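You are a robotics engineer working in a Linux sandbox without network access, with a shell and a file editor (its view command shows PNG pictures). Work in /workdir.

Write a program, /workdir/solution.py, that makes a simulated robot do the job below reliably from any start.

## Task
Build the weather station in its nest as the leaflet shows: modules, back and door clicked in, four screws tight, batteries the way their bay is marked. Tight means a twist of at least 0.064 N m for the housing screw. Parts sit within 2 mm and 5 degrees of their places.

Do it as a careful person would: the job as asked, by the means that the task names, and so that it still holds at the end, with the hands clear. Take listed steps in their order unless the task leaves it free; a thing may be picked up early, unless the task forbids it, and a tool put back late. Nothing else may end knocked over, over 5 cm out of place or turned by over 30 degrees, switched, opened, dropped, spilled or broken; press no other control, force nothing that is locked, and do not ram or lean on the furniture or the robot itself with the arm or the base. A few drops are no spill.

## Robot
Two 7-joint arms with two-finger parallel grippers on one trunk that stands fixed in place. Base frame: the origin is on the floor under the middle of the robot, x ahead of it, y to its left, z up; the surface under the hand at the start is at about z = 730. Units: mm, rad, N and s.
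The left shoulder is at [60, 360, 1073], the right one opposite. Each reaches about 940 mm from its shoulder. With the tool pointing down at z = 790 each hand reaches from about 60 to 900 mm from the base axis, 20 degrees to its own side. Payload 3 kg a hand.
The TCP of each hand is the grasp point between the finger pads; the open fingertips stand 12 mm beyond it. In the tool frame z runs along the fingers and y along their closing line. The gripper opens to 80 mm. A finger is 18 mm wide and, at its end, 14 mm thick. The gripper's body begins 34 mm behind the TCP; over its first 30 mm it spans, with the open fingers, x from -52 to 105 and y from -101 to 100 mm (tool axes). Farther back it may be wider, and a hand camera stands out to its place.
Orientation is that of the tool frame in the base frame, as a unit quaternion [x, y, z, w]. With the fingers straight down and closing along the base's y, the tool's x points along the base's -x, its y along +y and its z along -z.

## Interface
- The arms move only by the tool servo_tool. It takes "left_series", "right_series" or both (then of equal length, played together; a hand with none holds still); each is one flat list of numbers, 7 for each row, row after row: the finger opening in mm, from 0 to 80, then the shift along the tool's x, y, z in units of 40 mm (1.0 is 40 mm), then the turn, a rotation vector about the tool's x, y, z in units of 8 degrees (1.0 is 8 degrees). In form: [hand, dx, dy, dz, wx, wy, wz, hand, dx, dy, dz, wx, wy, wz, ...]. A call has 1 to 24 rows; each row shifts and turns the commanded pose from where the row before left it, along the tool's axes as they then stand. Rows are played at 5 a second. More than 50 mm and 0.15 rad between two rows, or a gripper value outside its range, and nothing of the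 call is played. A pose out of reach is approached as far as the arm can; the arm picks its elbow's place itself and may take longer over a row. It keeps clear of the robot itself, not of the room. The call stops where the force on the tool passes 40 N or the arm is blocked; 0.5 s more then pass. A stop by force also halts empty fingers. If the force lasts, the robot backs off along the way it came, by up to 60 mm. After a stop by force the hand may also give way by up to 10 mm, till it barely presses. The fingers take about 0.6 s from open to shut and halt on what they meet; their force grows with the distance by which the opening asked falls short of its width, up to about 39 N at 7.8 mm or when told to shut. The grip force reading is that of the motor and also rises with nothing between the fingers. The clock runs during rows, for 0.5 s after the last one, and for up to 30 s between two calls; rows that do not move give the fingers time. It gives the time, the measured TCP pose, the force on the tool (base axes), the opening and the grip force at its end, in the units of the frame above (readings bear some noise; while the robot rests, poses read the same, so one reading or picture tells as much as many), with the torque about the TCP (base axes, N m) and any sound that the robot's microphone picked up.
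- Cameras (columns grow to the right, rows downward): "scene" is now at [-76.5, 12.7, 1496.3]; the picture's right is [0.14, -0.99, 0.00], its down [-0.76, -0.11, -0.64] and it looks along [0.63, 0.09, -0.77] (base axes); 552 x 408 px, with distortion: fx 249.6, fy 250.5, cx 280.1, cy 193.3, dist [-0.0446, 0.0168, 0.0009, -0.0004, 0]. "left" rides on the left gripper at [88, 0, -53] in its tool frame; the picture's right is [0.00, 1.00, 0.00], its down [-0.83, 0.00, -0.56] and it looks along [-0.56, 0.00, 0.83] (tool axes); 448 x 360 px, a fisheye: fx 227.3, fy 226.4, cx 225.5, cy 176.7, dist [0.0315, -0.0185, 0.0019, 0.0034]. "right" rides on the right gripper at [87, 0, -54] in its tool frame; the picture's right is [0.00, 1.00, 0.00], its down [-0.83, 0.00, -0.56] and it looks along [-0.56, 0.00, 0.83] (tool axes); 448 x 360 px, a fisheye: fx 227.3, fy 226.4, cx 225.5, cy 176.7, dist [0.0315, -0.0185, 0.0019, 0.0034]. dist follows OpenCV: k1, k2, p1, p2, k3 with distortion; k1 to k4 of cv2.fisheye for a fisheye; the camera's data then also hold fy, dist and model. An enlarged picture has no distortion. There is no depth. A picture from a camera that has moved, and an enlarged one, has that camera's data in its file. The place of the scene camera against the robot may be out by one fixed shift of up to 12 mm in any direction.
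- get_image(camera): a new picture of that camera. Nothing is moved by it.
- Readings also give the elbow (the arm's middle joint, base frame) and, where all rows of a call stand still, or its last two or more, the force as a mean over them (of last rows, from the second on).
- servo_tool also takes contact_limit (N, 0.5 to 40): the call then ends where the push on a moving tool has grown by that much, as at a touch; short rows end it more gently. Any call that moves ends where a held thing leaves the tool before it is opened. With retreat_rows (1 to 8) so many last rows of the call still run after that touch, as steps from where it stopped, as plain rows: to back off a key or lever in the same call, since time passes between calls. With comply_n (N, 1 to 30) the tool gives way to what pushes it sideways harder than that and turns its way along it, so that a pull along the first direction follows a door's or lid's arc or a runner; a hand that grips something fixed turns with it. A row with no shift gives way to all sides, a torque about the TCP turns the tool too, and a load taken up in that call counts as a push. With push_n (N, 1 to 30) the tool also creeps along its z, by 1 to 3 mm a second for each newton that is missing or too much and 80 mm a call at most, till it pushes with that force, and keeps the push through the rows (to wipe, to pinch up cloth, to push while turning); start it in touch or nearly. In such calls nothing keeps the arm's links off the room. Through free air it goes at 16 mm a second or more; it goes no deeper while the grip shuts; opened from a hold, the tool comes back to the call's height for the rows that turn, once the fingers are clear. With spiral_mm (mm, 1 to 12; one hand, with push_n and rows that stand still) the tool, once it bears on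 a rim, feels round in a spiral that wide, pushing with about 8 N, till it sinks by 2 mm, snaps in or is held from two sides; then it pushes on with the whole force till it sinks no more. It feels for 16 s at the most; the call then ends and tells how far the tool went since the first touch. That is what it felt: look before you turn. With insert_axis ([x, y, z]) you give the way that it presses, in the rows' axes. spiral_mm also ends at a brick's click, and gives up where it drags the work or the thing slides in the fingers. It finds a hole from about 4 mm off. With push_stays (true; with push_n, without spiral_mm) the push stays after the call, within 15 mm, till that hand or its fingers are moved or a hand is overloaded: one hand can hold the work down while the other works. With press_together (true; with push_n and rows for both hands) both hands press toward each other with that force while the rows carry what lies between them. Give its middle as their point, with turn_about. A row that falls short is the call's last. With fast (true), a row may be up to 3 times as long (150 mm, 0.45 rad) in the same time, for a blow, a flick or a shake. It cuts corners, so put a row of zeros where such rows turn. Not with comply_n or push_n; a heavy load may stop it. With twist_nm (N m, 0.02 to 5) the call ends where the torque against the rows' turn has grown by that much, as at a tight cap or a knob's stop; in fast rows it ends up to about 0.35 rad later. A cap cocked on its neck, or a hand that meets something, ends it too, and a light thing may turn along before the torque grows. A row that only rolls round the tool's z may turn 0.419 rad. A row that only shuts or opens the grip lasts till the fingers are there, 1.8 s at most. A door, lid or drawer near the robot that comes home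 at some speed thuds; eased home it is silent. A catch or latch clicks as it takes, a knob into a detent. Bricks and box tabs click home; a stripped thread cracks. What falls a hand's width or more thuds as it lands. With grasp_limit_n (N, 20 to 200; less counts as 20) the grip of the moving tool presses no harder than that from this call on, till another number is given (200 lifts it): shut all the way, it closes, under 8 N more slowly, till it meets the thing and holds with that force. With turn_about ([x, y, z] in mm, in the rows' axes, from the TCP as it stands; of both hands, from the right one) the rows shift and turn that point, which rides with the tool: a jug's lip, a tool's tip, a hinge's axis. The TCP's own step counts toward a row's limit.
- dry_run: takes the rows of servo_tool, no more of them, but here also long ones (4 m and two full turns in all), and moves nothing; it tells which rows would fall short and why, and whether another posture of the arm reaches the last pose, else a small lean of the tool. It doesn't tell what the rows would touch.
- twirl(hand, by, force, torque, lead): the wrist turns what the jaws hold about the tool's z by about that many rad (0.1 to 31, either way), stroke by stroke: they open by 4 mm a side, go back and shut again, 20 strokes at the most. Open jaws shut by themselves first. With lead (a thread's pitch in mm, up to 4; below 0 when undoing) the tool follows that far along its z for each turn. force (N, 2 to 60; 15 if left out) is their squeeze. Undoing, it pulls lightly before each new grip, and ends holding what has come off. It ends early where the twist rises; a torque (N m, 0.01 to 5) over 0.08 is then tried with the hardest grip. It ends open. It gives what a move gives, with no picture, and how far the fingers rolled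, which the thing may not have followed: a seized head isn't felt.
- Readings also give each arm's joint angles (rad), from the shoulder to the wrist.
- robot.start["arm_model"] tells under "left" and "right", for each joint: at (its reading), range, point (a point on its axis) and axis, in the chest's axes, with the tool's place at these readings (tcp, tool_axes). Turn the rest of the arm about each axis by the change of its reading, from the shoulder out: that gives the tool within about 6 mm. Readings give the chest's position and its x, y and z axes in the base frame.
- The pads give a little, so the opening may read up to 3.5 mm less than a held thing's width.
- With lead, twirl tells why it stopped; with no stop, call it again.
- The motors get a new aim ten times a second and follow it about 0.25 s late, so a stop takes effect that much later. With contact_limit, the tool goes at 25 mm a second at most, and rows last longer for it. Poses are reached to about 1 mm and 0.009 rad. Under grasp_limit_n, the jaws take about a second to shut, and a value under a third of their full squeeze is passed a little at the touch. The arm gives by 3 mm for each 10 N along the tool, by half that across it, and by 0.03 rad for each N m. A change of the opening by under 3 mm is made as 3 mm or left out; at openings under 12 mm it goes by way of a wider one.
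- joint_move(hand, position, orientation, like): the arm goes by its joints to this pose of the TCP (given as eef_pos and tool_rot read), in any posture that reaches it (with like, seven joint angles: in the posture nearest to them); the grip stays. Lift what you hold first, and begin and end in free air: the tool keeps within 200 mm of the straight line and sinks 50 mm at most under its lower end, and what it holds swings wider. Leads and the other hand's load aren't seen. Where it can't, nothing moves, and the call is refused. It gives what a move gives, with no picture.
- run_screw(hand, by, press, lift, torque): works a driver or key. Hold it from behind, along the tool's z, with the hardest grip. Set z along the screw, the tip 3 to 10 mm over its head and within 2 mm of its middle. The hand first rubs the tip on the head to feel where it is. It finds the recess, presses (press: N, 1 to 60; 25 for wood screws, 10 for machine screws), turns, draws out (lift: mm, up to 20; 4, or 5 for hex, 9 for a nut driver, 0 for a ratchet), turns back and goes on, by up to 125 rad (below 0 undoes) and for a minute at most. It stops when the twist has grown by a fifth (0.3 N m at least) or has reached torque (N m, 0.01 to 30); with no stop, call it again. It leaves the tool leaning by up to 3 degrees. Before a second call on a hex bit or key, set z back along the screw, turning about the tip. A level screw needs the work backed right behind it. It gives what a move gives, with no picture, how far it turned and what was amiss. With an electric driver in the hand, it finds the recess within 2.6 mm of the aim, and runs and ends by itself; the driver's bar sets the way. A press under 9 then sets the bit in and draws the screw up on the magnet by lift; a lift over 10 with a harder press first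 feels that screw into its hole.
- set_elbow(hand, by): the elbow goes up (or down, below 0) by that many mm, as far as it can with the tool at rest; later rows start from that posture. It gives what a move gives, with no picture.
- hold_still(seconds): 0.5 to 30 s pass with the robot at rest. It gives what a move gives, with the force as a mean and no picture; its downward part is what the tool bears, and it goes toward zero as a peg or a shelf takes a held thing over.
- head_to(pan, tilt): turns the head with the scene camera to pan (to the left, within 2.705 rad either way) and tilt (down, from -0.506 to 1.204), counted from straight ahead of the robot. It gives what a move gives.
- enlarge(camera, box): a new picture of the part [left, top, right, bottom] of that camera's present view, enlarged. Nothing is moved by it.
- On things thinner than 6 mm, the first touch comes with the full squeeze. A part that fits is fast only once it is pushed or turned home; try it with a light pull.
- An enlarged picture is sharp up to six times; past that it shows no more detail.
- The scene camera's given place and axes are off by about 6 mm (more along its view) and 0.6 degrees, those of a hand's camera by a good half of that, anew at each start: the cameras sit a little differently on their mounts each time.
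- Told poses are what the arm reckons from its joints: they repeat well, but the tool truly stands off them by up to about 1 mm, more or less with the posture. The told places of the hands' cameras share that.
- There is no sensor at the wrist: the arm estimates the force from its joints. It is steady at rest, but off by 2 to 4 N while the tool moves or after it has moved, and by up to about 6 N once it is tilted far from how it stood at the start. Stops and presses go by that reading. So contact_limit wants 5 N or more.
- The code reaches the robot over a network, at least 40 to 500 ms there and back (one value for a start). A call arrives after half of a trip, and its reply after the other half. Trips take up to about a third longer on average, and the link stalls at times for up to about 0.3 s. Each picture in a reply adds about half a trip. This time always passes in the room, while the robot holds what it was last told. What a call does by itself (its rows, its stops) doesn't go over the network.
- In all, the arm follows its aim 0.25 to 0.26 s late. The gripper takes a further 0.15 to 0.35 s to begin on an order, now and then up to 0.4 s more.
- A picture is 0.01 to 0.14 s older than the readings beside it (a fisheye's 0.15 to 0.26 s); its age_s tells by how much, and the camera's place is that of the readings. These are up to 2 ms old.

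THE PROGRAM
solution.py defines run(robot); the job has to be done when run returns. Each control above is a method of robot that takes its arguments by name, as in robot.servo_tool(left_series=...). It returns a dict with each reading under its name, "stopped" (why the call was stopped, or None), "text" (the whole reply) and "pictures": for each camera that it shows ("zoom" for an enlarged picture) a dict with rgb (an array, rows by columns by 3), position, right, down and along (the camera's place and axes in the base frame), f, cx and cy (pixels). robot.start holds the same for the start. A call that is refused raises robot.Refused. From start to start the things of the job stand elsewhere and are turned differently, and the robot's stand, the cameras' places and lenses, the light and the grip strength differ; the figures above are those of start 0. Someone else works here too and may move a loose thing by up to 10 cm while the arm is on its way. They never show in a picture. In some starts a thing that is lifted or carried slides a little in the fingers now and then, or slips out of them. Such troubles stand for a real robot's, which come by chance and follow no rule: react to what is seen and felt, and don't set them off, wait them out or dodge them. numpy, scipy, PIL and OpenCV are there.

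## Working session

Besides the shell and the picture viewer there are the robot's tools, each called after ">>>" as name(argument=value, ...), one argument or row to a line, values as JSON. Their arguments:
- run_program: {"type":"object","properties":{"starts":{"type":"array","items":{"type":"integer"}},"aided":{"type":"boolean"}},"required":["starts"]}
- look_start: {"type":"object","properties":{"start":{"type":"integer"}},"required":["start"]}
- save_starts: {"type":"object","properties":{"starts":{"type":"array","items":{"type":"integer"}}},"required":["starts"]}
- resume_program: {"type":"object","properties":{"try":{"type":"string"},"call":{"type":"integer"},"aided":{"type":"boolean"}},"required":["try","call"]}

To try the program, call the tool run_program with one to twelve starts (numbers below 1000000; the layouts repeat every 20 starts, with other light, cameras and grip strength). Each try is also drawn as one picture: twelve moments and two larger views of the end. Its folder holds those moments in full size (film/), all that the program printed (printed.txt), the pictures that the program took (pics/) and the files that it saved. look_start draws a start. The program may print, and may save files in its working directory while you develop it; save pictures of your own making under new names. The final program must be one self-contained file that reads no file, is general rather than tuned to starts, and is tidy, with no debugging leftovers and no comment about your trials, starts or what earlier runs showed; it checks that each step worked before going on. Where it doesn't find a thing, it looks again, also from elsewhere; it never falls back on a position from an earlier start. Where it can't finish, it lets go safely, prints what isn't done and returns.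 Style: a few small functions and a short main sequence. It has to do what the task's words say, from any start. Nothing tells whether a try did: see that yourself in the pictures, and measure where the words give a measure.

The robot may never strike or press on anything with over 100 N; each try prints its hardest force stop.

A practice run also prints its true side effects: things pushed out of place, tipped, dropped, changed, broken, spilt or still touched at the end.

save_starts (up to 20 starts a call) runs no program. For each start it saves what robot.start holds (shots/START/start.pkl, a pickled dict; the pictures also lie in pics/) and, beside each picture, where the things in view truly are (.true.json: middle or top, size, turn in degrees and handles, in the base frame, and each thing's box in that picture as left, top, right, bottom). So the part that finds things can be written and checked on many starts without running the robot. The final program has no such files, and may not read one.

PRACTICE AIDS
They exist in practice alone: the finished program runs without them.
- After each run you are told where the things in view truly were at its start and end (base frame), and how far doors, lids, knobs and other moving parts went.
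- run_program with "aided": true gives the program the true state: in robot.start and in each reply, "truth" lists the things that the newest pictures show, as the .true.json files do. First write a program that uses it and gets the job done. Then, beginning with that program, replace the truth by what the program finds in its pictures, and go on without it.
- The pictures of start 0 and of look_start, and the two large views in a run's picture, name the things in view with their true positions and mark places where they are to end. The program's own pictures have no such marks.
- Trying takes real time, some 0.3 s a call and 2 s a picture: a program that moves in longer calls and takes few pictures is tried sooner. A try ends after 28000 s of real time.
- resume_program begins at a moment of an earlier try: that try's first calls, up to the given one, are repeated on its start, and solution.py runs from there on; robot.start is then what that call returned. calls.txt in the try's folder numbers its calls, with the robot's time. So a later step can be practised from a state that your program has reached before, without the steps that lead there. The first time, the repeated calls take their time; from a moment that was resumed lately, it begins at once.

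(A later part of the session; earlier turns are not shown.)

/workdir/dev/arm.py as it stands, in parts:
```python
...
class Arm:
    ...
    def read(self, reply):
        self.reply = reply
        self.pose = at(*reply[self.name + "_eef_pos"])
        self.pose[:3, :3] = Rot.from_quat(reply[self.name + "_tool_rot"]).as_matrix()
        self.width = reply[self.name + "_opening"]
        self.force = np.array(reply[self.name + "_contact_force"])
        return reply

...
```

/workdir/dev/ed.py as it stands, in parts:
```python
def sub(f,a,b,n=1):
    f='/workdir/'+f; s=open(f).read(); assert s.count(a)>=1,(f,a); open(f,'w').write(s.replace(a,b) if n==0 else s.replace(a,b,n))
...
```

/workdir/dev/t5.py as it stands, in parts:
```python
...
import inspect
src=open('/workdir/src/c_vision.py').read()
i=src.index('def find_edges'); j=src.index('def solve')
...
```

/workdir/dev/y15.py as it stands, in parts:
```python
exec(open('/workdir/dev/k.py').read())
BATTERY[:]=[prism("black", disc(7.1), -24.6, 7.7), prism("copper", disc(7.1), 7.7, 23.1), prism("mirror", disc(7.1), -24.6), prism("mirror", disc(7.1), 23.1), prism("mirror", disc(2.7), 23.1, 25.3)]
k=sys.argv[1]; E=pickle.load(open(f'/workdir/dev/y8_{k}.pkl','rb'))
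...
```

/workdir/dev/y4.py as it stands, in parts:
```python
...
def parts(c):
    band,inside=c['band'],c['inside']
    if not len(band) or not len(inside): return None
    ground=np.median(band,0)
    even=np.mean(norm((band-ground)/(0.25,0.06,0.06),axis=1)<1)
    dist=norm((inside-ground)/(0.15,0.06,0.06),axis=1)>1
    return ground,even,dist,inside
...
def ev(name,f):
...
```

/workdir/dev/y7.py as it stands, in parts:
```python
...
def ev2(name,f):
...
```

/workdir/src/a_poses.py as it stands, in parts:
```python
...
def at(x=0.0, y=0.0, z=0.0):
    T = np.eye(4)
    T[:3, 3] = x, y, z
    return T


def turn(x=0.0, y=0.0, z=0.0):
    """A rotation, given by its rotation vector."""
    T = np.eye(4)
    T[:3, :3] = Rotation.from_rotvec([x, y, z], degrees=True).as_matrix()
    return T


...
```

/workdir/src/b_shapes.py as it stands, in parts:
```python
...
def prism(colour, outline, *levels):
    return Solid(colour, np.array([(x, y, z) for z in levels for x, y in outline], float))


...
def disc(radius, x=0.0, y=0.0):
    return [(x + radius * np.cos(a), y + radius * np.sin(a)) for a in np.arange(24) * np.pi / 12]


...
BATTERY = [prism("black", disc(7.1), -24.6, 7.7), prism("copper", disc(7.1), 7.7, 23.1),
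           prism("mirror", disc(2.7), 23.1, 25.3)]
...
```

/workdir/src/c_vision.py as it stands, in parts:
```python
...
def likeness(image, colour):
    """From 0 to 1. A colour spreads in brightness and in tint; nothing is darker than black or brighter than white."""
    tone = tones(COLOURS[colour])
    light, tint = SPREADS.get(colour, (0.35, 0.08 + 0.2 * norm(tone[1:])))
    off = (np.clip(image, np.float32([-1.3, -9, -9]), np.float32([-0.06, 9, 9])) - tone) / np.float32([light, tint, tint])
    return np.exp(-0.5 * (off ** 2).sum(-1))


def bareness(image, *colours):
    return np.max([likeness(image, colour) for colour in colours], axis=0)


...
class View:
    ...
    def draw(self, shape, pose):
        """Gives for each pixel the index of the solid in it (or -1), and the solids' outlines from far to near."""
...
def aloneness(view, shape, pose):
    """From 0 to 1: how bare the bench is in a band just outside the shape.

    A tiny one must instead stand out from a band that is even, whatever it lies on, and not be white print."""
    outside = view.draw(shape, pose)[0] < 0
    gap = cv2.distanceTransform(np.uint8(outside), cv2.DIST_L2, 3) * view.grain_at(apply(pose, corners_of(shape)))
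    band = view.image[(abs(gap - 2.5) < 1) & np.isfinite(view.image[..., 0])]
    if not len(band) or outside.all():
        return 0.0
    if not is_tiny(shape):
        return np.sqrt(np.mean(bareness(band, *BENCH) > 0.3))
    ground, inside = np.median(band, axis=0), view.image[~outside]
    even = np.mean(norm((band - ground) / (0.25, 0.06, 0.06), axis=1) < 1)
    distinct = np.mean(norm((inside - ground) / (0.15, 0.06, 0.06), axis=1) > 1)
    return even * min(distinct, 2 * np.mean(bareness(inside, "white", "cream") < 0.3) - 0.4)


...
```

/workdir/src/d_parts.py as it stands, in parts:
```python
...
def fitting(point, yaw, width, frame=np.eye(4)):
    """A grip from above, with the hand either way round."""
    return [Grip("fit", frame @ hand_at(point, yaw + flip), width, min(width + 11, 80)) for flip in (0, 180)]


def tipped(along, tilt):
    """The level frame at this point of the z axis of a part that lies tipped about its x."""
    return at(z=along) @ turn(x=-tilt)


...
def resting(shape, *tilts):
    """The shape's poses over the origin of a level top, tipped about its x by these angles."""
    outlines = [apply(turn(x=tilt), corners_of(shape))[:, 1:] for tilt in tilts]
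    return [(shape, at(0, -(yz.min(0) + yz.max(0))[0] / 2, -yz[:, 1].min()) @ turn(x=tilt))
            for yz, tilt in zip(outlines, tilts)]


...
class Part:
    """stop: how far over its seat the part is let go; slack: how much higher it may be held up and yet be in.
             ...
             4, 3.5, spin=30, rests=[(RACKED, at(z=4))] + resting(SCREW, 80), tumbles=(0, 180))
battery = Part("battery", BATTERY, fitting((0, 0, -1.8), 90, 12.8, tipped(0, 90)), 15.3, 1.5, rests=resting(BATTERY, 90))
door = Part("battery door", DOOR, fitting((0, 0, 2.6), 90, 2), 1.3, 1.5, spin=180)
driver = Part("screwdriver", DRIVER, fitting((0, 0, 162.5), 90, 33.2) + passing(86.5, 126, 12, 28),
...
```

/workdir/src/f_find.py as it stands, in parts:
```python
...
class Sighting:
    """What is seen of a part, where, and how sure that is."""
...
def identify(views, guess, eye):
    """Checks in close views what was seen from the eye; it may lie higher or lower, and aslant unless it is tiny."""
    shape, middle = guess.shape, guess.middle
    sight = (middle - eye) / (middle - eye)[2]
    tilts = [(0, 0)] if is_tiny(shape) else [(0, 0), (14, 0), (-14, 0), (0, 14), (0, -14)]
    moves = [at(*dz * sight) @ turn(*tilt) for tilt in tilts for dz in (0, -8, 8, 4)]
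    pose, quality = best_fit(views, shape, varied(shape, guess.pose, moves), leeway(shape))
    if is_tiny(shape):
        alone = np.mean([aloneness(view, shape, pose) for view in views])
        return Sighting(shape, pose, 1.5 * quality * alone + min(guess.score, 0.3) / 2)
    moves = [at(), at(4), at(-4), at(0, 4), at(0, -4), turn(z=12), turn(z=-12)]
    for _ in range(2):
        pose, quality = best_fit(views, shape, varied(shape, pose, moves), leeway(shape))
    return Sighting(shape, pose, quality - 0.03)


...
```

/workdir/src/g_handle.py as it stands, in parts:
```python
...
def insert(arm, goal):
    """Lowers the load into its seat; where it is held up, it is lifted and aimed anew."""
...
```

```bash
cd /workdir && cat src/h_*.py; cat dev/shim.py; cat build.py; cat dev/ed.py
```

```text
# ------------------------------------------------- the job

def free_hands(cell):
    """Lifts the hands from the work, and lays down whatever they hold."""
    for arm in cell.arms:
        if arm.load and not arm.holds():
            let_go(arm)
        arm.rise()
    for arm in cell.arms:
        if arm.load:
            lay_aside(arm)


def persist(cell, step, *arguments):
    """Does a step, and begins it anew when something goes wrong."""
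    for _ in range(12):
        try:
            free_hands(cell)
            result, cell.wary = step(cell, *arguments), False
            return result
        except Trouble as trouble:
            print(f"Trying again: {trouble}.")
    raise Lost("it went wrong again and again")


def mount(cell, seat):
    part, goal = seat.part, cell.station @ seat.base.pose @ seat.pose
    way = choose(cell, part, [goal])
    arm, yaw = way.placer, yaw_of(planned_tool(way.placer, way, goal))
    goal = locate(arm, seat, yaw)
    fetch(way)
    (slant_in if part is battery else insert)(arm, goal)
    arm.release()
    cell.last_seen[part.name] = Sighting(part.shape, goal, score=part is not screw)
    if part is screw:
        thread(arm, goal)
    elif seat.press is None:
        check_seated(arm, part, goal, yaw)
    elif not cell.clicked:
        click_home(arm, goal @ inv(seat.pose) @ seat.press)
    cell.seated.append((part, seat.base.pose @ seat.pose))
    del cell.last_seen[part.name], cell.first_taken[part.name]


def drive(arm, seat, aside):
    """Sets the bit on a screw and turns it; gives why that ended, if it did before all turns were made.

    The dark bit is first measured beside the station, where the bench is bright."""
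    beside = arm.cell.station @ at(-85, seat.pose[1, 3])
    yaw = arm.easy_yaw(beside) + 30
    hover(arm, beside[:3, 3], yaw)
    if not arm.check_load([(0, 0, 5)]) or norm(arm.load.pose[:2, 3]) > 12 or arm.load.slip[2, 3] > 10:
        raise Trouble("the screwdriver has slid in the fingers")
    over_head = apply(locate(arm, seat, yaw), (0, 0, 16 + 7))
    arm.lower(hand_at(over_head, yaw) @ at(*aside) @ at(*-arm.load.pose[:3, 3]), 3)
    return arm.cell.call("run_screw", hand=arm.name, by=15, press=10, lift=4, torque=0.08)["stopped"]


def tighten(arm, seat):
    """Drives a screw till the twist rises; where the bit misses its recess, the aim is shifted a little."""
    aims = [(0, 0), (0, 0), (-1.5, 0), (1.5, 0), (0, 0)]
    for _ in range(10):
        stopped = drive(arm, seat, aims[0])
        if "twist has grown" in str(stopped):
            return
        aims = aims[bool(stopped):]
        if not aims:
            break
    raise Trouble("a screw does not come tight")


def tighten_all(cell, loose):
    """Tightens those of the loose screws that one hand reaches."""
    goals = [cell.station @ seat.base.pose @ seat.pose @ at(z=20) for seat in loose]
    way = choose(cell, driver, goals)
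    fetch(way)
    for seat, goal in list(zip(loose, goals)):
        if way.placer.reaches(planned_tool(way.placer, way, goal)):
            tighten(way.placer, seat)
            loose[:] = [other for other in loose if other is not seat]


def return_driver(cell):
    """Sees to it that the screwdriver lies where it lay at first."""
    ends = [(0, 0, 0), (0, 0, 200)]
    for _ in range(3):
        way = choose(cell, driver, [cell.station @ at(z=50)])
        if norm(apply(way.pose, ends) - apply(cell.first_taken[driver.name].pose, ends), axis=1).max() < 25:
            return
        take(way)
        put_back(way.arm)
    raise Trouble("the screwdriver is not in its place")


def battery_seats(cell):
    """Reads the bay's marks: the plus end of each cell goes where its picture is copper."""
    bay = cell.station @ IN_BACK.pose @ at(0, BAY_Y, 7)
    arm = min(cell.arms, key=lambda arm: arm.stretch(bay @ DOWN))
    hover(arm, bay[:3, 3], -90 * arm.side, 40, at(x=-75))
    view = arm.look(bay[:3, 3], 40)
    seats = []
    for x in BAY_X:
        ends = [apply(bay, [(x + dx, end * y, 0) for dx in range(-4, 5) for y in range(8, 20)]) for end in (-1, 1)]
        copper = [np.nanmean(view.sample(view.project(end)[None])[..., 2]) for end in ends]
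        if not abs(copper[0] - copper[1]) > 0.1:
            raise Trouble("the marks in the bay can't be read")
        pose = at(x, BAY_Y, 14.5) @ turn(z=180 * np.argmax(copper)) @ turn(x=90)
        seats.append(Seat(battery, IN_BACK, pose, hand_at((x - 2 * np.sign(x), BAY_Y, 21.5), 0)))
    return seats


def find_station(cell):
    persist(cell, get_bearings)


def fit_housing(cell):
    for seat in HOUSING_SEATS:
        persist(cell, mount, seat)


def fit_screws(cell):
    persist(cell, find, driver)
    for seat in SCREW_SEATS:
        persist(cell, mount, seat)
    loose = list(SCREW_SEATS)
    while loose:
        persist(cell, tighten_all, loose)
    persist(cell, return_driver)


def fit_batteries(cell):
    for seat in persist(cell, battery_seats) + [DOOR_SEAT]:
        persist(cell, mount, seat)


def run(robot):
    cell = Cell(robot)
    stages = [("finding the station", find_station), ("the inner parts and the back", fit_housing),
              ("the screws", fit_screws), ("the batteries and the door", fit_batteries)]
    try:
        while stages:
            stages[0][1](cell)
            stages.pop(0)
        print("The weather station is built.")
    except (Trouble, Lost, robot.Refused) as reason:
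        print(f"Stopped, because {reason}. Not done: {'; '.join(name for name, _ in stages)}.")
    try:
        free_hands(cell)
        cell.park()
    except (Trouble, robot.Refused) as reason:
        print(f"The hands are not parked, because {reason}.")


# ================= development shim (not part of the final program) =================
import time as _time, pickle as _pickle, traceback as _tb
np.set_printoptions(precision=1, suppress=True, linewidth=200)
_S = dict(n=0, t=0.0, truth=[], log=None, cell=None, k=0)
_NAMES = {id(v): k for k, v in globals().items() if k in
          'FRONT NEST GLASS BACKLIGHT SPEAKER BOARD PRESSURE RADIO KEYS BACK SCREW BATTERY DOOR DRIVER RACKED'.split()}
_TRUE = dict(FRONT='front housing', NEST='front housing', GLASS='display glass', BACKLIGHT='backlight panel', SPEAKER='speaker', BOARD='main board', PRESSURE='pressure module',
             RADIO='radio module', KEYS='key block', BACK='back housing', SCREW='housing screw', BATTERY='copper battery', DOOR='battery door', DRIVER='screwdriver', RACKED='housing screw', SCREW_HEAD='housing screw')
def _log(*a):
    if _S['log'] is None: _S['log'] = open('log.txt', 'w')
    _S['log'].write('#%d %.0fs ' % (_S['n'], _S['t']) + ' '.join(str(x) for x in a) + '\n'); _S['log'].flush()
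def _ps(T):
    l, y = lean_and_yaw(T); return '%s lean%s yaw%.1f' % (T[:3, 3], l[:2], y)
def _ts(T):
    l, y = lean_and_yaw(T @ DOWN); return '%s lean%s yaw%.0f' % (T[:3, 3], l[:2], y)
class _Robot:
    def __init__(s, r): s.r, s.Refused, s.start = r, r.Refused, r.start
    def __getattr__(s, name):
        def f(**k):
            _S['n'] += 1
            if _S['t'] > CAP: raise SystemError('dev cap')
            rep = getattr(s.r, name)(**k)
            _S['t'] = rep.get('time', _S['t'])
            if rep.get('truth') and rep.get('pictures'): _S['truth'] = rep['truth']
            extra = [l for l in rep['text'].split('\n') if not l.startswith(('left_', 'right_', 'time', 'chest', 'head'))]
            if name not in ('enlarge', 'get_image') and (name != 'servo_tool' or 'push_n' in k or 'twist_nm' in k or any('joints allow' not in l and 'stops so far' not in l for l in extra)):
                h = k.get('hand') or ('left' if 'left_series' in k else 'right')
                _log('   ', name, h, k.get('push_n', ''), rep.get(h + '_eef_pos'), 'F', rep.get(h + '_contact_force'), 'T', rep.get(h + '_wrist_torque'), ' | '.join(l for l in extra if 'joints allow' not in l)[:300])
            return rep
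        return f
def _rgb(view):
    L, a, b = np.moveaxis(np.nan_to_num(view.image, nan=-1), -1, 0); rg = L + b / 3
    return np.clip((np.exp(np.dstack([rg - b, rg - a / 2, rg + a / 2])) - .1) * 255, 0, 255).astype(np.uint8)
def _overlay(views, shape, pose, tag):
    ims = []
    for view in views:
        im = (255 * (_rgb(view) / 255.) ** .7).astype(np.uint8)
        for u in view.project(apply(pose, outline_points(view,shape,pose,4*view.grain_at(apply(pose,corners_of(shape))))[0])): cv2.circle(im, tuple(np.int32(u * 16)), 8, (0, 0, 255), -1, cv2.LINE_AA, 4)
        for u in find_edges(view, shape, pose, .8).found: cv2.circle(im, tuple(np.int32(u * 16)), 6, (0, 255, 0), -1, cv2.LINE_AA, 4)
        ims.append(cv2.resize(im, (int(im.shape[1] * 448 / im.shape[0]), 448)))
    cv2.imwrite('f%04d_%s.jpg' % (_S['n'], tag), np.hstack(ims), [cv2.IMWRITE_JPEG_QUALITY, 85])
def _truth(name, point):
    c = [t for t in _S['truth'] if _TRUE[name] in t['name'] and 'rest' not in t['name']]
    if not c: return ''
    t = min(c, key=lambda t: norm(np.array(t['centre']) - point))
    return 'TRUE d=%s yaw%s tilt%s' % (point - t['centre'], t['yaw'], t['tilt'])
def _wrap(name, post, owner=None):
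    old = getattr(owner, name) if owner else globals()[name]
    def new(*a, **k):
        r = old(*a, **k)
        try: post(r, *a, **k)
        except Exception: _log('shim error', _tb.format_exc()[-300:])
        return r
    if owner: setattr(owner, name, new)
    else: globals()[name] = new
import sys as _sys
def _keep(who, name, views, guess, r, more=None):
    with open('keep.pkl', 'ab') as f: _pickle.dump(dict(n=_S['n'], k=_S['k'], who=who, name=name, views=[dict(v.info, camera=v.camera) for v in views], guess=guess, result=r, more=more, truth=_S['truth']), f)
def _looked(v, cam, points, margin): v.info = dict(n=_S['n'], cam=cam.name, tool=cam.shift @ cam.carrier(), corr=cam.correction, shift=cam.shift, mount=cam.mount, w=_S['cell'].reply.get(cam.name + '_opening'))
_wrap('look', _looked, Camera)
_wrap('call', lambda r, cell, *a, **k: _S.update(cell=cell), Cell)
def _fit(r, views, shape, guess, freedom, *a, **k):
    who = _sys._getframe(2).f_code.co_name; name = _NAMES[id(shape)]
    if who == 'sightings': return
    if who == 'best_fit': _log('      try q%.2f' % r[1], _ps(r[0])); return
    if who == 'identify': return
    if isinstance(guess, list): guess = guess[0]
    m = middle_of(shape, r[0]); d = m - middle_of(shape, guess)
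    if who == 'check_load':
        _log('  fit', who, name, 'q%.2f' % r[1], 'moved', d, rotvec(r[0] @ inv(guess)))
    else: _log('  fit', who, name, 'q%.2f' % r[1], 'moved', d, rotvec(r[0] @ inv(guess)), _ps(r[0]), _truth(name, m))
    _overlay(views, shape, r[0], who + '_' + name)
    _keep(who, name, views, guess, r, freedom)
_wrap('fit', _fit)
_wrap('best_fit', _fit)
def _ident(r, views, guess, eye):
    name = _NAMES[id(r.shape)]; _keep('identify', name, views, guess.pose, (r.pose, r.score), eye)
    _log('  identify', views[0].info['cam'], name, 's%.2f q%.2f' % (guess.score, r.score), _ps(r.pose), _truth(name, r.middle)); _overlay(views, r.shape, r.pose, 'identify_' + name)
_wrap('identify', _ident)
def _matches(r, cell, view, part, spot, reach):
    r = likeliest(r, 4); _keep('matches', _NAMES[id(part.shape)], [view], spot, [(m.score, m.pose) for m in r])
    s = ' '.join('%.2f%s' % (m.score, m.middle[:2].round()) for m in r)
    if _sys._getframe(2).f_code.co_name == 'find': _log('  hand matches', s)
    elif r and r[0].score > .15: _log('     head matches', s)
_wrap('sightings', _matches)
def _cal(r, nest, st):
    _log('calibrate', r[0][:3, 3], rotvec(r[0]).round(2).tolist(), _ps(r[1]), _truth('NEST', apply(r[1], (0, 0, 16))))
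_wrap('feel_level', lambda r, *a: _log('level', r))
_wrap('calibrate', _cal)
_wrap('lower', lambda r, arm, goal, start, up=UP: _log('  lower', arm.name, 'left %.1f' % r, 'err', (arm.pose - goal)[:3, 3], rotvec(arm.pose @ inv(goal)), _ts(arm.pose), 'F', arm.cell.reply[arm.name + '_contact_force']), Arm)
_wrap('travel', lambda r, arm, goal: abs(arm.cell.reply[arm.name + '_joint angles'][2]) > 1.5 and _log('  POSTURE', arm.name, _ts(arm.pose), arm.cell.reply[arm.name + '_joint angles'], arm.cell.reply[arm.name + '_elbow']), Arm)
_wrap('close_on', lambda r, arm, part, grip, pose: _log('  gripped', arm.name, part.name, grip.role, 'w', arm.width, 'slip', arm.load.slip[:3, 3], rotvec(arm.load.slip)), Arm)
_wrap('check_load', lambda r, arm, *d: _log('    slip', arm.load.slip[:3, 3], rotvec(arm.load.slip), 'w', arm.width, _truth(_NAMES[id(arm.load.part.shape)], middle_of(arm.load.part.shape, arm.pose @ arm.load.pose))), Arm)
_wrap('roll', lambda r, arm, a, s: a > 0 and abs(arm.reading('wrist_torque')[2]) > .45 and _log('      roll', round(a), 'yaw %.0f' % yaw_of(arm.pose), 'w', arm.width, arm.reading('wrist_torque'), arm.reading('joint angles')), Arm)
def _drove(r, arm, seat, aside):
    tip = inv(arm.cell.station @ seat.base.pose @ seat.pose @ at(z=16)) @ arm.pose @ arm.load.pose
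    yaw = arm.easy_yaw(arm.cell.station @ at(-85, seat.pose[1, 3])) + 30
    T = [t for t in _S['truth'] if 'housing screw' in t['name'] and 'rest' not in t['name']]
    g = (arm.cell.station @ seat.base.pose @ seat.pose)[:3, 3]
    _log('  DROVE', seat.pose[:2, 3], 'aside', aside, 'tip in tool axes', tip[:3, 3] @ hand_at((0, 0, 0), yaw)[:3, :3], r, 'true', min(T, key=lambda t: norm(t['centre'] - g))['centre'] if T else '')
_wrap('drive', _drove)
_take, _mount, _Cell, _run, _persist = take, mount, Cell, run, persist
def take(way):
    _log(' TAKE', way.part.name, way.grip.role, way.arm.name, 'pitch', way.pitch, 'placer', way.placer and way.placer.name, 'twist %.0f stretch %.0f open %.0f' % (way.arm.twist(way.tool), way.arm.stretch(way.tool), way.grip.opening))
    return _take(way)
def mount(cell, seat):
    k = _S['k']
    if k < SKIP:
        cell.seated.append((seat.part, seat.base.pose @ seat.pose)); _S['k'] += 1; return
    if k >= STOP: raise Lost('dev stop')
    _log('MOUNT', k, seat.part.name, 'state', repr([T.round(6).tolist() for T in [cell.station] + [T for c in (cell.head, cell.arms[0].camera, cell.arms[1].camera) for T in (c.shift, c.correction, c.mount)]]))
    _mount(cell, seat); _S['k'] += 1
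_print = print
def print(*a):
    _log('PRINT', *a); _print('#%d k%d' % (_S['n'], _S['k']), *a)
if STATE:
    def get_bearings(cell):
        cell.station, *R = map(np.array, STATE)
        for k, c in enumerate((cell.head, cell.arms[0].camera, cell.arms[1].camera)): c.shift, c.correction, c.mount = R[3 * k:3 * k + 3]
def run(robot):
    t = _time.time()
    try: _run(_Robot(robot))
    except SystemError: print('dev cap')
    except Exception: print(_tb.format_exc()[-900:])
    print('real %.0f s, cpu %.0f s, sim %.0f s' % (_time.time() - t, _time.process_time(), _S['t']))
"""build.py [dev [key=value ...]]"""
import glob, sys
text = "\n\n".join(open(f).read().rstrip("\n") + "\n" for f in sorted(glob.glob("/workdir/src/*.py")))
if len(sys.argv) > 1:
    o = dict(SKIP=0, STOP=99, KEEP=0, CAP=3600, STATE=None, FROM=None, EXTRA=None)
    o.update(a.split("=", 1) for a in sys.argv[2:])
    if o["FROM"]:
        line = [l for l in open(f"/workdir/runs/{o['FROM']}/log.txt") if f" MOUNT {o['SKIP']} " in l][0]
        o["STATE"] = line.split(" state ")[1].strip(); print("resume at call", line.split()[0])
    text += "\n" + "".join(f"{k} = {o[k]}\n" for k in ("SKIP", "STOP", "KEEP", "STATE", "CAP")) + open("/workdir/dev/shim.py").read()
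    if o["EXTRA"]: text += open(o["EXTRA"]).read()
open("/workdir/solution.py", "w").write(text)
compile(text, "solution.py", "exec"); print(len(text.splitlines()), "lines")
def sub(f,a,b,n=1):
    f='/workdir/'+f; s=open(f).read(); assert s.count(a)>=1,(f,a); open(f,'w').write(s.replace(a,b) if n==0 else s.replace(a,b,n))
def between(f,a,b,new):
    f='/workdir/'+f; s=open(f).read(); i=s.index(a); j=s.index(b,i+1) if b else len(s); open(f,'w').write(s[:i]+new+s[j:])
```

```bash
cd /workdir && ls dev; ls runs | tail -40; cat dev/k.py; for f in y4 y7 y9 y13; do echo "=== $f"; cat dev/$f.py; done; cat dev/idset.py
```

```text
arm.py
b1.pkl
b1.py
b2.py
b3.pkl
b3.py
b4.py
b5.py
bat.py
c1.py
c2.py
cal.pkl
calib.py
d1.py
d2.out
d2.py
data.py
ed.py
gather.py
gather2.py
idset.py
ims.py
k.py
lay.py
lg.sh
lib0.py
m.png
m1.png
m2.png
mech_lib.py
mont.py
o1.py
ortho.py
p1.py
p2.py
pic.py
refine.py
reg.pkl
reg.py
reg0.py
s0.py
s1.pkl
s1.py
s2.py
s3.py
s4.py
s5.py
s5_BACK.pkl
s5_BACKLIGHT.pkl
s5_BATTERY.pkl
s5_BOARD.pkl
s5_DOOR.pkl
s5_DRIVER.pkl
s5_GLASS.pkl
s5_KEYS.pkl
s5_PRESSURE.pkl
s5_RADIO.pkl
s5_SCREW.pkl
s5_SPEAKER.pkl
s6.py
s7.py
s8.py
shim.py
show.py
t.py
t1.py
t10.py
t11.py
t12.py
t13.py
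t1b.py
t2.pkl
t2.py
t3.py
t4.py
t5.py
t5_0.pkl
t5_1.pkl
t6.py
t7.py
t8.py
t9.py
u1.py
u2.py
u3.pkl
u3.py
u4.py
u5.pkl
u5.py
u6.py
u7.py
u8.py
v.py
w1.py
w2.py
x1.py
x_bat.py
x_bat2.py
y1.py
y10.py
y11.py
y12.py
y13.py
y14.py
y15.py
y2.py
y3.py
y3_0.out
y3_0.pkl
y3_1.out
y3_1.pkl
y4.py
y5.py
y6.py
y6_0.pkl
y6_1.pkl
y7.py
y8.py
y8_0.pkl
y8_1.pkl
y9.py
054_start218
054_start219
055_start214
056_start214
057_start300
057_start301
057_start302
057_start303
057_start304
057_start305
057_start306
057_start307
057_start308
057_start309
057_start310
057_start311
058_start312
058_start313
058_start314
058_start315
058_start316
058_start317
058_start318
058_start319
058_start322
058_start324
058_start325
058_start331
059_start334
059_start340
059_start341
059_start342
059_start344
059_start345
059_start346
059_start348
059_start349
059_start351
059_start353
059_start355
from scipy.optimize import least_squares
import sys,glob,pickle,json,os
for _f in sorted(glob.glob('/workdir/src/[a-h]_*.py')): exec(compile(open(_f).read(),_f,'exec'))
np.set_printoptions(precision=2,suppress=True,linewidth=190)
def records(run):
    R=[]
    with open(f'/workdir/runs/{run}/keep.pkl','rb') as f:
        while True:
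            try: R.append(pickle.load(f))
            except Exception: break
    calls=[int(l.split()[0]) for l in open(f'/workdir/runs/{run}/calls.txt') if 'enlarge' in l]
    pics=sorted(glob.glob(f'/workdir/runs/{run}/pics/*_zoom.png'),key=lambda p:int(os.path.basename(p).split('_')[0]))
    m=dict(zip(calls,pics))
    for r in R:
        r['run']=run
        for v in r['views']: v['file']=m.get(v['n'])
    return R
import functools
@functools.lru_cache(None)
def gain_of(run,cam):
    rgb=cv2.imread(sorted(glob.glob(f'{run}/pics/*_{cam}.png'),key=lambda p:int(os.path.basename(p).split('_')[0]))[-1])[...,::-1]
    return balance(rgb)
def load(v,hide=True,corr=None):
    j=json.load(open(v['file'][:-3]+'json')); rgb=cv2.imread(v['file'])[...,::-1]
    rgb=balanced(rgb,gain_of(v['file'].split('/pics/')[0],v['cam']))
    view=View(tones(rgb),v['camera'] if corr is None else camera_of(j)@corr,j['f'],(j['cx'],j['cy']))
    view.told=v.get('shift',np.eye(4))@camera_of(j); view.tool=v['tool']; view.info=v
    if hide and v['cam']!='scene':
        c=view.camera; view.camera=view.told@(v['corr'] if corr is None else corr); view.hide(fingers(v['w']),v['tool']); view.camera=c
    return view
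def rgb_of(view):
    L,a,b=np.moveaxis(np.nan_to_num(view.image,nan=-1),-1,0); rg=L+b/3
    return np.clip((np.exp(np.dstack([rg-b,rg-a/2,rg+a/2]))-.1)*255,0,255).astype(np.uint8)
def overlay(view,shape=None,pose=None,reach=.8,size=448,gamma=.7,text=''):
    im=(255*(rgb_of(view)/255.)**gamma).astype(np.uint8); k=size/im.shape[0]; im=cv2.resize(im,None,fx=k,fy=k,interpolation=cv2.INTER_CUBIC)
    if shape is not None:
        pts=outline_points(view,shape,pose,4*view.grain_at(apply(pose,corners_of(shape))))[0]
        for u in view.project(apply(pose,pts)): cv2.circle(im,tuple(np.int32(((u+.5)*k-.5)*16)),10,(0,0,255),-1,cv2.LINE_AA,4)
        if reach:
            for u in find_edges(view,shape,pose,reach).found: cv2.circle(im,tuple(np.int32(((u+.5)*k-.5)*16)),8,(0,255,0),-1,cv2.LINE_AA,4)
    cv2.putText(im,text,(3,14),0,.45,(0,0,0),3); cv2.putText(im,text,(3,14),0,.45,(255,255,255),1)
    return im
def sheet(ims,cols,out='/workdir/dev/m.png'):
    h=max(i.shape[0] for i in ims); w=max(i.shape[1] for i in ims)
    ims=[np.pad(i,((0,h-i.shape[0]),(0,w-i.shape[1]),(0,0))) for i in ims]
    ims+= [ims[0]*0]*(-len(ims)%cols)
    cv2.imwrite(out,np.vstack([np.hstack(ims[i:i+cols]) for i in range(0,len(ims),cols)]))
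def mk(e,D=np.eye(4),hide=True):
    p=e['pic']; v=View(tones(p['rgb']),camera_of(p)@D,p['f'],(p['cx'],p['cy']))
    if hide: v.hide(fingers(e['w']),e['pose'])
    return v
=== y4
exec(open('/workdir/dev/k.py').read())
D=sum([pickle.load(open(f'/workdir/dev/y3_{k}.pkl','rb')) for k in (0,1)],[])
def parts(c):
    band,inside=c['band'],c['inside']
    if not len(band) or not len(inside): return None
    ground=np.median(band,0)
    even=np.mean(norm((band-ground)/(0.25,0.06,0.06),axis=1)<1)
    dist=norm((inside-ground)/(0.15,0.06,0.06),axis=1)>1
    return ground,even,dist,inside
def cur(c):
    if not (p:=parts(c)): return 0
    ground,even,dist,inside=p
    return even*min(dist.mean(),2*np.mean(bareness(inside,'white','cream')<.3)-.4)
def old(c):
    if not (p:=parts(c)): return 0
    ground,even,dist,inside=p
    return even*dist.mean()
def new(c,k=.1):
    if not (p:=parts(c)): return 0
    ground,even,dist,inside=p
    bright=inside[:,0]>ground[0]+k
    return even*np.mean(dist&~bright)
def new2(c,k=.1):
    if not (p:=parts(c)): return 0
    ground,even,dist,inside=p
    bright=inside[:,0]>ground[0]+k
    return even*min(dist.mean(),2*np.mean(~bright)-.4)
def new3(c):
    if not (p:=parts(c)): return 0
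    ground,even,dist,inside=p
    return even*min(dist.mean(),2*np.mean(inside[:,0]<ground[0]-.1))
def ev(name,f):
    tr={0:[],1:[]}; fa=[]; top=[]; miss=0
    for d in D:
        s=np.array([f(c) for c in d['C']]); 
        for k in d['inview']:
            m=[x for x,c in zip(s,d['C']) if c['true']==k]
            tr[int(d['T'][k]['tilt']<30)].append(max(m+[0]))
        F=[x for x,c in zip(s,d['C']) if c['dany']>12]; fa.append(max(F+[0]))
        for k in d['inview']:
            m=max([x for x,c in zip(s,d['C']) if c['true']==k]+[0]); top.append(sum(x>m for x in F))
    print(f'{name:14s} lying',np.percentile(tr[0],[0,2,5,10,50]),'racked',np.percentile(tr[1],[0,2,5,10,50]),'false',np.percentile(fa,[50,90,98,100]),'outranked',np.bincount(np.minimum(top,4),minlength=5))
if __name__=='__main__':
    print(len(D))
    for n,a in dict(cur=cur,old=old,new=new,new2=new2,new3=new3).items():
        ev(n,lambda c:c['score']*a(c)*np.sqrt(c['q']))
        ev(n+' noq',lambda c:c['score']*a(c))
=== y7
exec(open('/workdir/dev/y4.py').read().replace("__name__=='__main__'","0"))
E=sum([pickle.load(open(f'/workdir/dev/y6_{k}.pkl','rb')) for k in (0,1)],[])
for e in E:
    t=e['t']; e['d']=norm(e['mid']-t['centre']) if t else 99; e['dxy']=norm((e['mid']-t['centre'])[:2]) if t else 99
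    up=e['pose'][2,2]>.9
    e['good']=bool(t) and e['dxy']<3 and (t['tilt']<30)==up and abs(e['mid'][2]-t['centre'][2])<(2.5 if e['name']=='SCREW' else 99) and (e['name']=='SCREW' or abs(e['pose'][2,3]+8-t['centre'][2])<2.5)
def ev2(name,f):
    G={}
    for e in E: G.setdefault((e['run'],e['n']),[]).append(e)
    tr={0:[],1:[]}; fa=[]; wrong=[]
    for g in G.values():
        best=max(g,key=f)
        good=[f(e) for e in g if e['good']]
        if good:
            tr[int(max((e for e in g if e['good']),key=f)['name']=='RACKED')].append(max(good))
            if not best['good']: wrong.append((best['run'][9:],best['n']))
        elif best['dxy']>10: fa.append(f(best))
    print(f'{name:8s} lying',len(tr[0]),np.percentile(tr[0],[0,2,5,10,50]),'racked',len(tr[1]),np.percentile(tr[1],[0,2,5,10,50]),'false',len(fa),np.percentile(fa,[50,90,98,100]),'wrong',wrong)
if __name__=='__main__':
    for n,a in dict(cur=cur,old=old,new=new,new2=new2,new3=new3).items():
        ev2(n,lambda e:1.5*e['q']*np.mean([a(c) for c in e['F']]))
    f=lambda e:1.5*e['q']*np.mean([new3(c) for c in e['F']])
    G={}
    for e in E: G.setdefault((e['run'],e['n']),[]).append(e)
    lo=sorted([max((e for e in g if e['good']),key=f) for g in G.values() if any(e['good'] for e in g)],key=f)[:7]
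    B=[max(g,key=f) for g in G.values()]
    hi=sorted([e for e in B if e['dxy']>10],key=lambda e:-f(e))[:7]
    mis=sorted([e for e in B if e['dxy']<=10 and not e['good']],key=lambda e:-f(e))[:7]
    ims=[]
    for grp in (lo,hi,mis):
      for k in (0,1):
        for e in grp:
            v=load(e['views'][k]); c=e['F'][k]; p=parts(c)
            ims.append(overlay(v.from_above(e['mid'],16,.125),globals()[e['name']],e['pose'],0,size=256,gamma=1,text=f"{e['run'][9:]}#{e['n']} {f(e):.2f} q{e['q']:.2f} a{new3(c):.2f}" if k==0 else f"{e['name']} a{new3(c):.2f} {(e['mid']-e['t']['centre']).round() if e['t'] else ''}"))
        ims+=[ims[0]*0]*(7-len(grp))
    sheet(ims,7)
=== y9
exec(open('/workdir/dev/k.py').read())
E=sum([pickle.load(open(f'/workdir/dev/y8_{k}.pkl','rb')) for k in (0,1)],[])
def agree(e,th=.1):
    shape=globals()[e['name']]; idx=np.hstack([p[0] for p in e['P']]); im=np.vstack([p[1] for p in e['P']])
    L=[likeness(im[idx==k],s.colour) for k,s in enumerate(shape) if s.colour!='mirror']
    L=np.hstack(L)
    return np.mean(L>th) if len(L) else 0
if __name__=='__main__':
  for th in (.3,.1):
    for name in sorted({e['name'] for e in E}):
        S=[e for e in E if e['name']==name]
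        T=[e for e in S if e['err']<(4.5 if name!='DRIVER' else 7) and e['q']>.45]; F=[e for e in S if e['err']>=7 and e['q']>.4]
        print(f'{name:10s} true {len(T):3d} q',np.percentile([e['q'] for e in T],[0,5,50]),'col',np.percentile([agree(e,th) for e in T],[0,5,50]),'| false',len(F),sorted([(round(float(e['q']),2),round(float(agree(e,th)),2),int(e['err'])) for e in F],key=lambda x:-x[0]*x[1])[:6])
    print()
=== y13
exec(open('/workdir/dev/y9.py').read().replace("__name__=='__main__'","0"))
def geo(e,p):
    h,n=e['S'].T; w=n**p; return np.exp((np.log((h+.5)/(n+1))*w).sum()/w.sum())
for nm,f in dict(plain=lambda e:e['S'][:,0].sum()/e['S'][:,1].sum(),geo1=lambda e:geo(e,1),geo5=lambda e:geo(e,.5),both=lambda e:geo(e,.5)*min(1,agree(e)/.7),plainc=lambda e:e['S'][:,0].sum()/e['S'][:,1].sum()*min(1,agree(e)/.7)).items():
    print(nm)
    for name in sorted({e['name'] for e in E}):
        S=[e for e in E if e['name']==name]
        G={}
        for e in S: G.setdefault((e['run'],e['n']),[]).append(e)
        T=[max((e for e in g if e['err']<7),key=f) for g in G.values() if any(e['err']<7 and e['q']>.45 for e in g)]; F=[e for e in S if e['err']>=15]
        print(f'  {name:10s} true {len(T):3d}',np.percentile([f(e) for e in T],[0,2,5,50]),'| false',len(F),np.sort([f(e) for e in F])[::-1][:6])
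exec(open('/workdir/dev/k.py').read())
TR = dict(GLASS='display glass', BACKLIGHT='backlight panel', SPEAKER='speaker', BOARD='main board', PRESSURE='pressure module',
             RADIO='radio module', KEYS='key block', BACK='back housing', SCREW='housing screw', BATTERY='copper battery', DOOR='battery door', DRIVER='screwdriver', RACKED='housing screw')
def idset(pat):
    for d in sorted(glob.glob('/workdir/runs/'+pat)):
        if not os.path.exists(d+'/keep.pkl'): continue
        for r in records(os.path.basename(d)):
            if r['who']!='identify' or not all(v['file'] for v in r['views']): continue
            shape=globals()[r['name']]; m=middle_of(shape,r['result'][0])
            T=[t for t in r['truth'] if TR[r['name']] in t['name'] and 'rest' not in t['name']]
            r['err']=min([norm(np.array(t['centre'])-m) for t in T]+[999]); r['shape']=shape
            yield r
```

```bash
cd /workdir && cp -r src src_bak5 && cat > dev/z1.py <<'E'
exec(open('/workdir/dev/y7.py').read().replace("__name__=='__main__'","0"))
def comb(c,k=.1):
    if not (p:=parts(c)): return 0
    ground,even,dist,inside=p
    printed=(inside[:,0]>ground[0]+k)&(bareness(inside,'white','cream')>.3)
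    return even*min(dist.mean(),1.6-2*printed.mean())
for n,a in dict(cur=cur,new2=new2,comb=comb,comb05=lambda c:comb(c,.05)).items():
    ev(n,lambda c:c['score']*a(c)*np.sqrt(c['q']))
    ev2(n,lambda e:1.7*e['q']*np.mean([a(c) for c in e['F']]))
E
python3 dev/z1.py; cat dev/y8.py
```

```text
242
cur            lying [0.   0.11 0.14 0.17 0.29] racked [0.   0.02 0.04 0.06 0.2 ] false [0.11 0.15 0.18 0.2 ] outranked [348   7   5   3  11]
cur noq        lying [0.   0.23 0.27 0.3  0.42] racked [0.   0.05 0.08 0.13 0.37] false [0.2  0.27 0.31 0.35] outranked [344  12   7   0  11]
old            lying [0.   0.11 0.14 0.17 0.29] racked [0.   0.06 0.08 0.13 0.23] false [0.11 0.15 0.18 0.2 ] outranked [359   5   3   2   5]
old noq        lying [0.   0.23 0.27 0.3  0.42] racked [0.   0.13 0.18 0.27 0.43] false [0.2  0.27 0.31 0.35] outranked [356   9   4   1   4]
new            lying [0.   0.09 0.12 0.14 0.25] racked [0.   0.06 0.08 0.13 0.22] false [0.1  0.13 0.14 0.15] outranked [362   3   4   0   5]
new noq        lying [0.   0.2  0.23 0.26 0.37] racked [0.   0.12 0.17 0.25 0.42] false [0.17 0.23 0.31 0.34] outranked [358  10   2   0   4]
new2           lying [0.   0.11 0.14 0.17 0.29] racked [0.   0.06 0.08 0.13 0.23] false [0.11 0.14 0.18 0.2 ] outranked [359   6   3   1   5]
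new2 noq       lying [0.   0.23 0.27 0.3  0.42] racked [0.   0.13 0.18 0.27 0.43] false [0.2  0.26 0.31 0.35] outranked [359   7   4   0   4]
new3           lying [0.   0.11 0.13 0.16 0.28] racked [0.   0.06 0.08 0.13 0.23] false [0.11 0.14 0.15 0.16] outranked [362   5   1   2   4]
new3 noq       lying [0.   0.22 0.26 0.29 0.42] racked [0.   0.13 0.18 0.27 0.43] false [0.19 0.25 0.31 0.34] outranked [362   6   2   0   4]
cur            lying [0.   0.11 0.14 0.17 0.29] racked [0.   0.02 0.04 0.06 0.2 ] false [0.11 0.15 0.18 0.2 ] outranked [348   7   5   3  11]
cur      lying 171 [0.49 0.59 0.68 0.71 1.02] racked 40 [0.51 0.61 0.68 0.75 0.96] false 75 [0.16 0.27 0.31 0.31] wrong []
new2           lying [0.   0.11 0.14 0.17 0.29] racked [0.   0.06 0.08 0.13 0.23] false [0.11 0.14 0.18 0.2 ] outranked [359   6   3   1   5]
new2     lying 171 [0.49 0.59 0.68 0.71 1.01] racked 40 [0.64 0.69 0.71 0.84 0.98] false 75 [0.14 0.27 0.31 0.31] wrong []
comb           lying [0.   0.11 0.14 0.17 0.29] racked [0.   0.06 0.08 0.13 0.23] false [0.11 0.15 0.18 0.2 ] outranked [359   5   3   2   5]
comb     lying 171 [0.49 0.59 0.68 0.71 1.02] racked 40 [0.64 0.69 0.71 0.84 0.98] false 75 [0.16 0.27 0.31 0.31] wrong []
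comb05         lying [0.   0.11 0.14 0.17 0.29] racked [0.   0.06 0.08 0.13 0.23] false [0.11 0.15 0.18 0.2 ] outranked [359   5   3   2   5]
comb05   lying 171 [0.49 0.59 0.68 0.71 1.02] racked 40 [0.64 0.69 0.71 0.84 0.98] false 75 [0.16 0.27 0.31 0.31] wrong []
exec(open('/workdir/dev/idset.py').read())
out=[]
for pat in sys.argv[2:]:
  for r in idset(pat):
    if r['name'] in('SCREW','RACKED'): continue
    V=[load(v) for v in r['views']]; shape=r['shape']; pose=r['result'][0]; rng=np.random.default_rng(0)
    P=[]
    for v in V:
        index=v.draw(shape,pose)[0]; ok=(index>=0)&np.isfinite(v.image[...,0])
        k=rng.permutation(ok.sum())[:max(ok.sum()//20,min(300,ok.sum()))]
        P.append((index[ok][k],v.image[ok][k]))
    m=middle_of(shape,pose); T=[t for t in r['truth'] if TR[r['name']] in t['name'] and 'rest' not in t['name']]
    t=min(T,key=lambda t:norm(np.array(t['centre'])-m)) if T else None
    out.append(dict(run=r['run'],n=r['n'],name=r['name'],pose=pose,q=r['result'][1],t=t,err=r['err'],P=P,views=r['views']))
pickle.dump(out,open(f'/workdir/dev/y8_{sys.argv[1]}.pkl','wb')); print(len(out))
```

```bash
cd /workdir && cat > /tmp/e1.py <<'E'
import sys; sys.path.insert(0,'dev')
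from ed import *
sub('src/c_vision.py','''    off = (np.clip(image, np.float32([-1.3, -9, -9]), np.float32([-0.06, 9, 9])) - tone) / np.float32([light, tint, tint])
    return np.exp(-0.5 * (off ** 2).sum(-1))''','''    off = np.clip(image, np.float32([-1.3, -9, -9]), np.float32([-0.06, 9, 9])) - tone
    return np.exp(-0.5 * ((off / np.float32([light, tint, tint])) ** 2).sum(-1))''')
sub('src/c_vision.py','''    return even * min(distinct, 2 * np.mean(bareness(inside, "white", "cream") < 0.3) - 0.4)
''','''    printed = np.mean((inside[:, 0] > ground[0] + 0.1) & (bareness(inside, "white", "cream") > 0.3))
    return even * min(distinct, 1.6 - 2 * printed)


def agreement(views, shape, pose):
    """The share of the shape in which the views have about the colour that belongs there."""
    drawn = [(view.image, view.draw(shape, pose)[0]) for view in views]
    like = np.hstack([likeness(image[index == k], solid.colour)
                      for image, index in drawn for k, solid in enumerate(shape)])
    return (like > 0.1).sum() / max(np.isfinite(like).sum(), 1)
''')
sub('src/b_shapes.py','''           prism("mirror", disc(2.7), 23.1, 25.3)]''','''           prism("mirror", disc(7.1), -24.6), prism("mirror", disc(7.1), 23.1), prism("mirror", disc(2.7), 23.1, 25.3)]''')
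sub('src/d_parts.py','''battery = Part("battery", BATTERY, fitting((0, 0, -1.8), 90, 12.8, tipped(0, 90)), 15.3, 1.5, rests=resting(BATTERY, 90))''',
'''battery = Part("battery", BATTERY, fitting((0, 0, -1.8), 90, 12.8, tipped(0, 90)),
               15.3, 1.5, rests=resting(BATTERY, 90))''')
sub('src/f_find.py','''    moves = [at(*dz * sight) @ turn(*tilt) for tilt in tilts for dz in (0, -8, 8, 4)]''','''    moves = [at(*dz * sight) @ turn(*tilt) for tilt in tilts for dz in (0, -8, 8, 4, -4)]''')
sub('src/f_find.py','1.5 * quality * alone','1.7 * quality * alone')
sub('src/f_find.py','''    return Sighting(shape, pose, quality - 0.03)''','''    return Sighting(shape, pose, quality * min(agreement(views, shape, pose) / 0.7, 1) - 0.03)''')
E
python3 /tmp/e1.py; cat dev/y10.py dev/y11.py dev/y12.py dev/y14.py dev/y15.py | head -120
```

```text
exec(open('/workdir/dev/y9.py').read().replace("__name__=='__main__'","0"))
F=[e for e in E if e['err']>15 and e['q']>.42]
for name in sorted({e['name'] for e in F}):
    print(name,[(e['run'][9:],e['n'],round(float(e['q']),2),round(float(agree(e)),2)) for e in sorted(F,key=lambda e:-e['q']*agree(e)) if e['name']==name][:8])
pick=lambda name,k:[e for e in sorted(F,key=lambda e:-e['q']*agree(e)) if e['name']==name][:k]
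lowB=sorted([e for e in E if e['name']=='BATTERY' and e['err']<4.5 and e['q']>.45],key=lambda e:e['q'])[:2]
lowP=sorted([e for e in E if e['name']=='PRESSURE' and e['err']<4.5 and e['q']>.45],key=agree)[:2]
ims=[]
for e in pick('BATTERY',3)+pick('PRESSURE',1)+lowB+lowP:
    for v in e['views'][:2]:
        ims.append(overlay(load(v),globals()[e['name']],e['pose'],.8,size=300,text=f"{e['run'][9:]}#{e['n']} q{e['q']:.2f} c{agree(e):.2f} err{e['err']:.0f}"))
sheet(ims,4)
exec(open('/workdir/dev/y9.py').read().replace("__name__=='__main__'","0"))
def agree2(e,mode):
    shape=globals()[e['name']]; idx=np.hstack([p[0] for p in e['P']]); im=np.vstack([p[1] for p in e['P']])
    col=np.array([s.colour for s in shape])[idx]; S=[];W=[]
    for c in set(col)-{'mirror'}:
        p=im[col==c]; S.append(np.mean(likeness(p,c)>np.maximum(bareness(p,'mat','wood'),.1))); W.append(len(p))
    if not S: return 0
    S,W=np.array(S),np.array(W)/sum(W)
    if mode==0: return S[W>.15].min()
    return np.exp((np.log(S+.01)*W).sum())
for mode in (0,1):
    for name in sorted({e['name'] for e in E}):
        S=[e for e in E if e['name']==name]
        G={}
        for e in S: G.setdefault((e['run'],e['n']),[]).append(e)
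        T=[max((e for e in g if e['err']<7),key=lambda e:e['q']*agree2(e,mode)) for g in G.values() if any(e['err']<7 and e['q']>.5 for e in g)]; F=[e for e in S if e['err']>=15 and e['q']>.4]
        print(f'{name:10s} true {len(T):3d} q',np.percentile([e['q'] for e in T],[0,5,50]),'col',np.percentile([agree2(e,mode) for e in T],[0,5,50]),'| false',len(F),sorted([(round(float(e['q']),2),round(float(agree2(e,mode)),2)) for e in F],key=lambda x:-x[0]*x[1])[:5])
    print()
exec(open('/workdir/dev/k.py').read())
k=sys.argv[1]; E=pickle.load(open(f'/workdir/dev/y8_{k}.pkl','rb'))
for e in E:
    shape=globals()[e['name']]; e['res']=[]; e['alone']=[]
    for v in e['views']:
        v=load(v)
        try: e['res'].append(max([s for s,p in search(v,shape,[e['pose']],3)]+[0.]))
        except Exception as x: e['res'].append(0); print(e['name'],x)
        e['alone'].append(aloneness(v,shape,e['pose']))
pickle.dump(E,open(f'/workdir/dev/y8_{k}.pkl','wb'))
exec(open('/workdir/dev/y9.py').read().replace("__name__=='__main__'","0"))
B=sorted([e for e in E if e['name']=='BATTERY' and e['err']<5 and e['q']>.45 and e['run'][:3]!='057'],key=lambda e:e['q'])
print(np.round([e['q'] for e in B],2))
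ims=[]
for e in B[:4]+[B[len(B)//3],B[len(B)//2]]:
    for v in e['views'][:2]:
        v=load(v); w=v.from_above(middle_of(BATTERY,e['pose']),34,v.grain_at(e['pose'][None,:3,3]))
        ims.append(overlay(w,BATTERY,e['pose'],.8,size=420,text=f"{e['run'][9:]}#{e['n']} q{e['q']:.2f} c{agree(e):.2f} err{e['err']:.1f}"))
sheet(ims,4)
exec(open('/workdir/dev/k.py').read())
BATTERY[:]=[prism("black", disc(7.1), -24.6, 7.7), prism("copper", disc(7.1), 7.7, 23.1), prism("mirror", disc(7.1), -24.6), prism("mirror", disc(7.1), 23.1), prism("mirror", disc(2.7), 23.1, 25.3)]
k=sys.argv[1]; E=pickle.load(open(f'/workdir/dev/y8_{k}.pkl','rb'))
for e in E:
    shape=globals()[e['name']]; V=[load(v) for v in e['views']]; pose=e['pose']
    if e['name']=='BATTERY':
        moves = [at(), at(4), at(-4), at(0, 4), at(0, -4), turn(z=12), turn(z=-12)]
        pose,q=best_fit(V,shape,varied(shape,pose,moves),leeway(shape))
    S={}
    for v in V:
        g=v.grain_at(apply(pose,corners_of(shape)))
        pts,nr,ins,outs=outline_points(v,shape,pose,4*g)
        if not len(pts): continue
        ed=find_edges(v,shape,pose,.8); hit={tuple(p) for p in ed.points[abs(ed.misfit(pose))<.25+g/2]}
        vis=np.isfinite(v.sample(v.project(apply(pose,pts))[None])[0,:,0])
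        for p,i in zip(pts[vis],ins[vis]):
            s=S.setdefault(tuple(i),[0,0]); s[0]+=tuple(p) in hit; s[1]+=1
    e['S']=np.array(list(S.values())+[[0,1]]*(not S))
pickle.dump(E,open(f'/workdir/dev/y8_{k}.pkl','wb'))
```

```bash
cd /workdir && python3 dev/y13.py 2>&1 | sed -n '34,60p'
```

```text
  PRESSURE   true  53 [0.74 0.85 0.86 0.93] | false 31 [0.49 0.47 0.46 0.46 0.45 0.45]
  RADIO      true  58 [0.78 0.83 0.85 0.94] | false 22 [0.49 0.44 0.4  0.4  0.35 0.35]
  SPEAKER    true  44 [0.66 0.77 0.8  0.86] | false 0 []
both
  BACK       true  34 [0.76 0.77 0.78 0.86] | false 0 []
  BACKLIGHT  true  52 [0.73 0.74 0.74 0.86] | false 3 [0.05 0.04 0.04]
  BATTERY    true  77 [0.58 0.6  0.63 0.72] | false 90 [0.41 0.37 0.36 0.35 0.33 0.33]
  BOARD      true  35 [0.69 0.73 0.75 0.8 ] | false 0 []
  DOOR       true  28 [0.86 0.86 0.87 0.88] | false 0 []
  DRIVER     true 108 [0.55 0.58 0.6  0.67] | false 7 [0.16 0.14 0.1  0.09 0.08 0.07]
  GLASS      true  41 [0.7  0.76 0.82 0.93] | false 12 [0.2  0.19 0.17 0.17 0.16 0.16]
  KEYS       true  45 [0.71 0.72 0.74 0.93] | false 66 [0.35 0.35 0.34 0.34 0.34 0.33]
  PRESSURE   true  53 [0.74 0.85 0.86 0.93] | false 31 [0.44 0.44 0.44 0.37 0.33 0.32]
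  RADIO      true  58 [0.78 0.83 0.85 0.94] | false 22 [0.4  0.39 0.36 0.36 0.35 0.35]
  SPEAKER    true  44 [0.66 0.77 0.8  0.86] | false 0 []
plainc
  BACK       true  34 [0.74 0.75 0.76 0.84] | false 0 []
  BACKLIGHT  true  52 [0.78 0.79 0.79 0.9 ] | false 3 [0.21 0.15 0.14]
  BATTERY    true  77 [0.58 0.61 0.64 0.72] | false 90 [0.56 0.49 0.48 0.44 0.43 0.42]
  BOARD      true  35 [0.68 0.73 0.76 0.8 ] | false 0 []
  DOOR       true  28 [0.86 0.86 0.87 0.88] | false 0 []
  DRIVER     true 108 [0.61 0.63 0.66 0.73] | false 7 [0.22 0.16 0.1  0.1  0.09 0.08]
  GLASS      true  41 [0.67 0.74 0.86 0.93] | false 12 [0.23 0.22 0.22 0.21 0.19 0.17]
  KEYS       true  45 [0.71 0.72 0.74 0.93] | false 66 [0.35 0.35 0.34 0.34 0.34 0.33]
  PRESSURE   true  53 [0.87 0.88 0.88 0.94] | false 31 [0.48 0.45 0.44 0.44 0.4  0.34]
  RADIO      true  58 [0.79 0.85 0.87 0.95] | false 22 [0.41 0.4  0.37 0.37 0.36 0.34]
  SPEAKER    true  44 [0.65 0.77 0.8  0.86] | false 0 []
```

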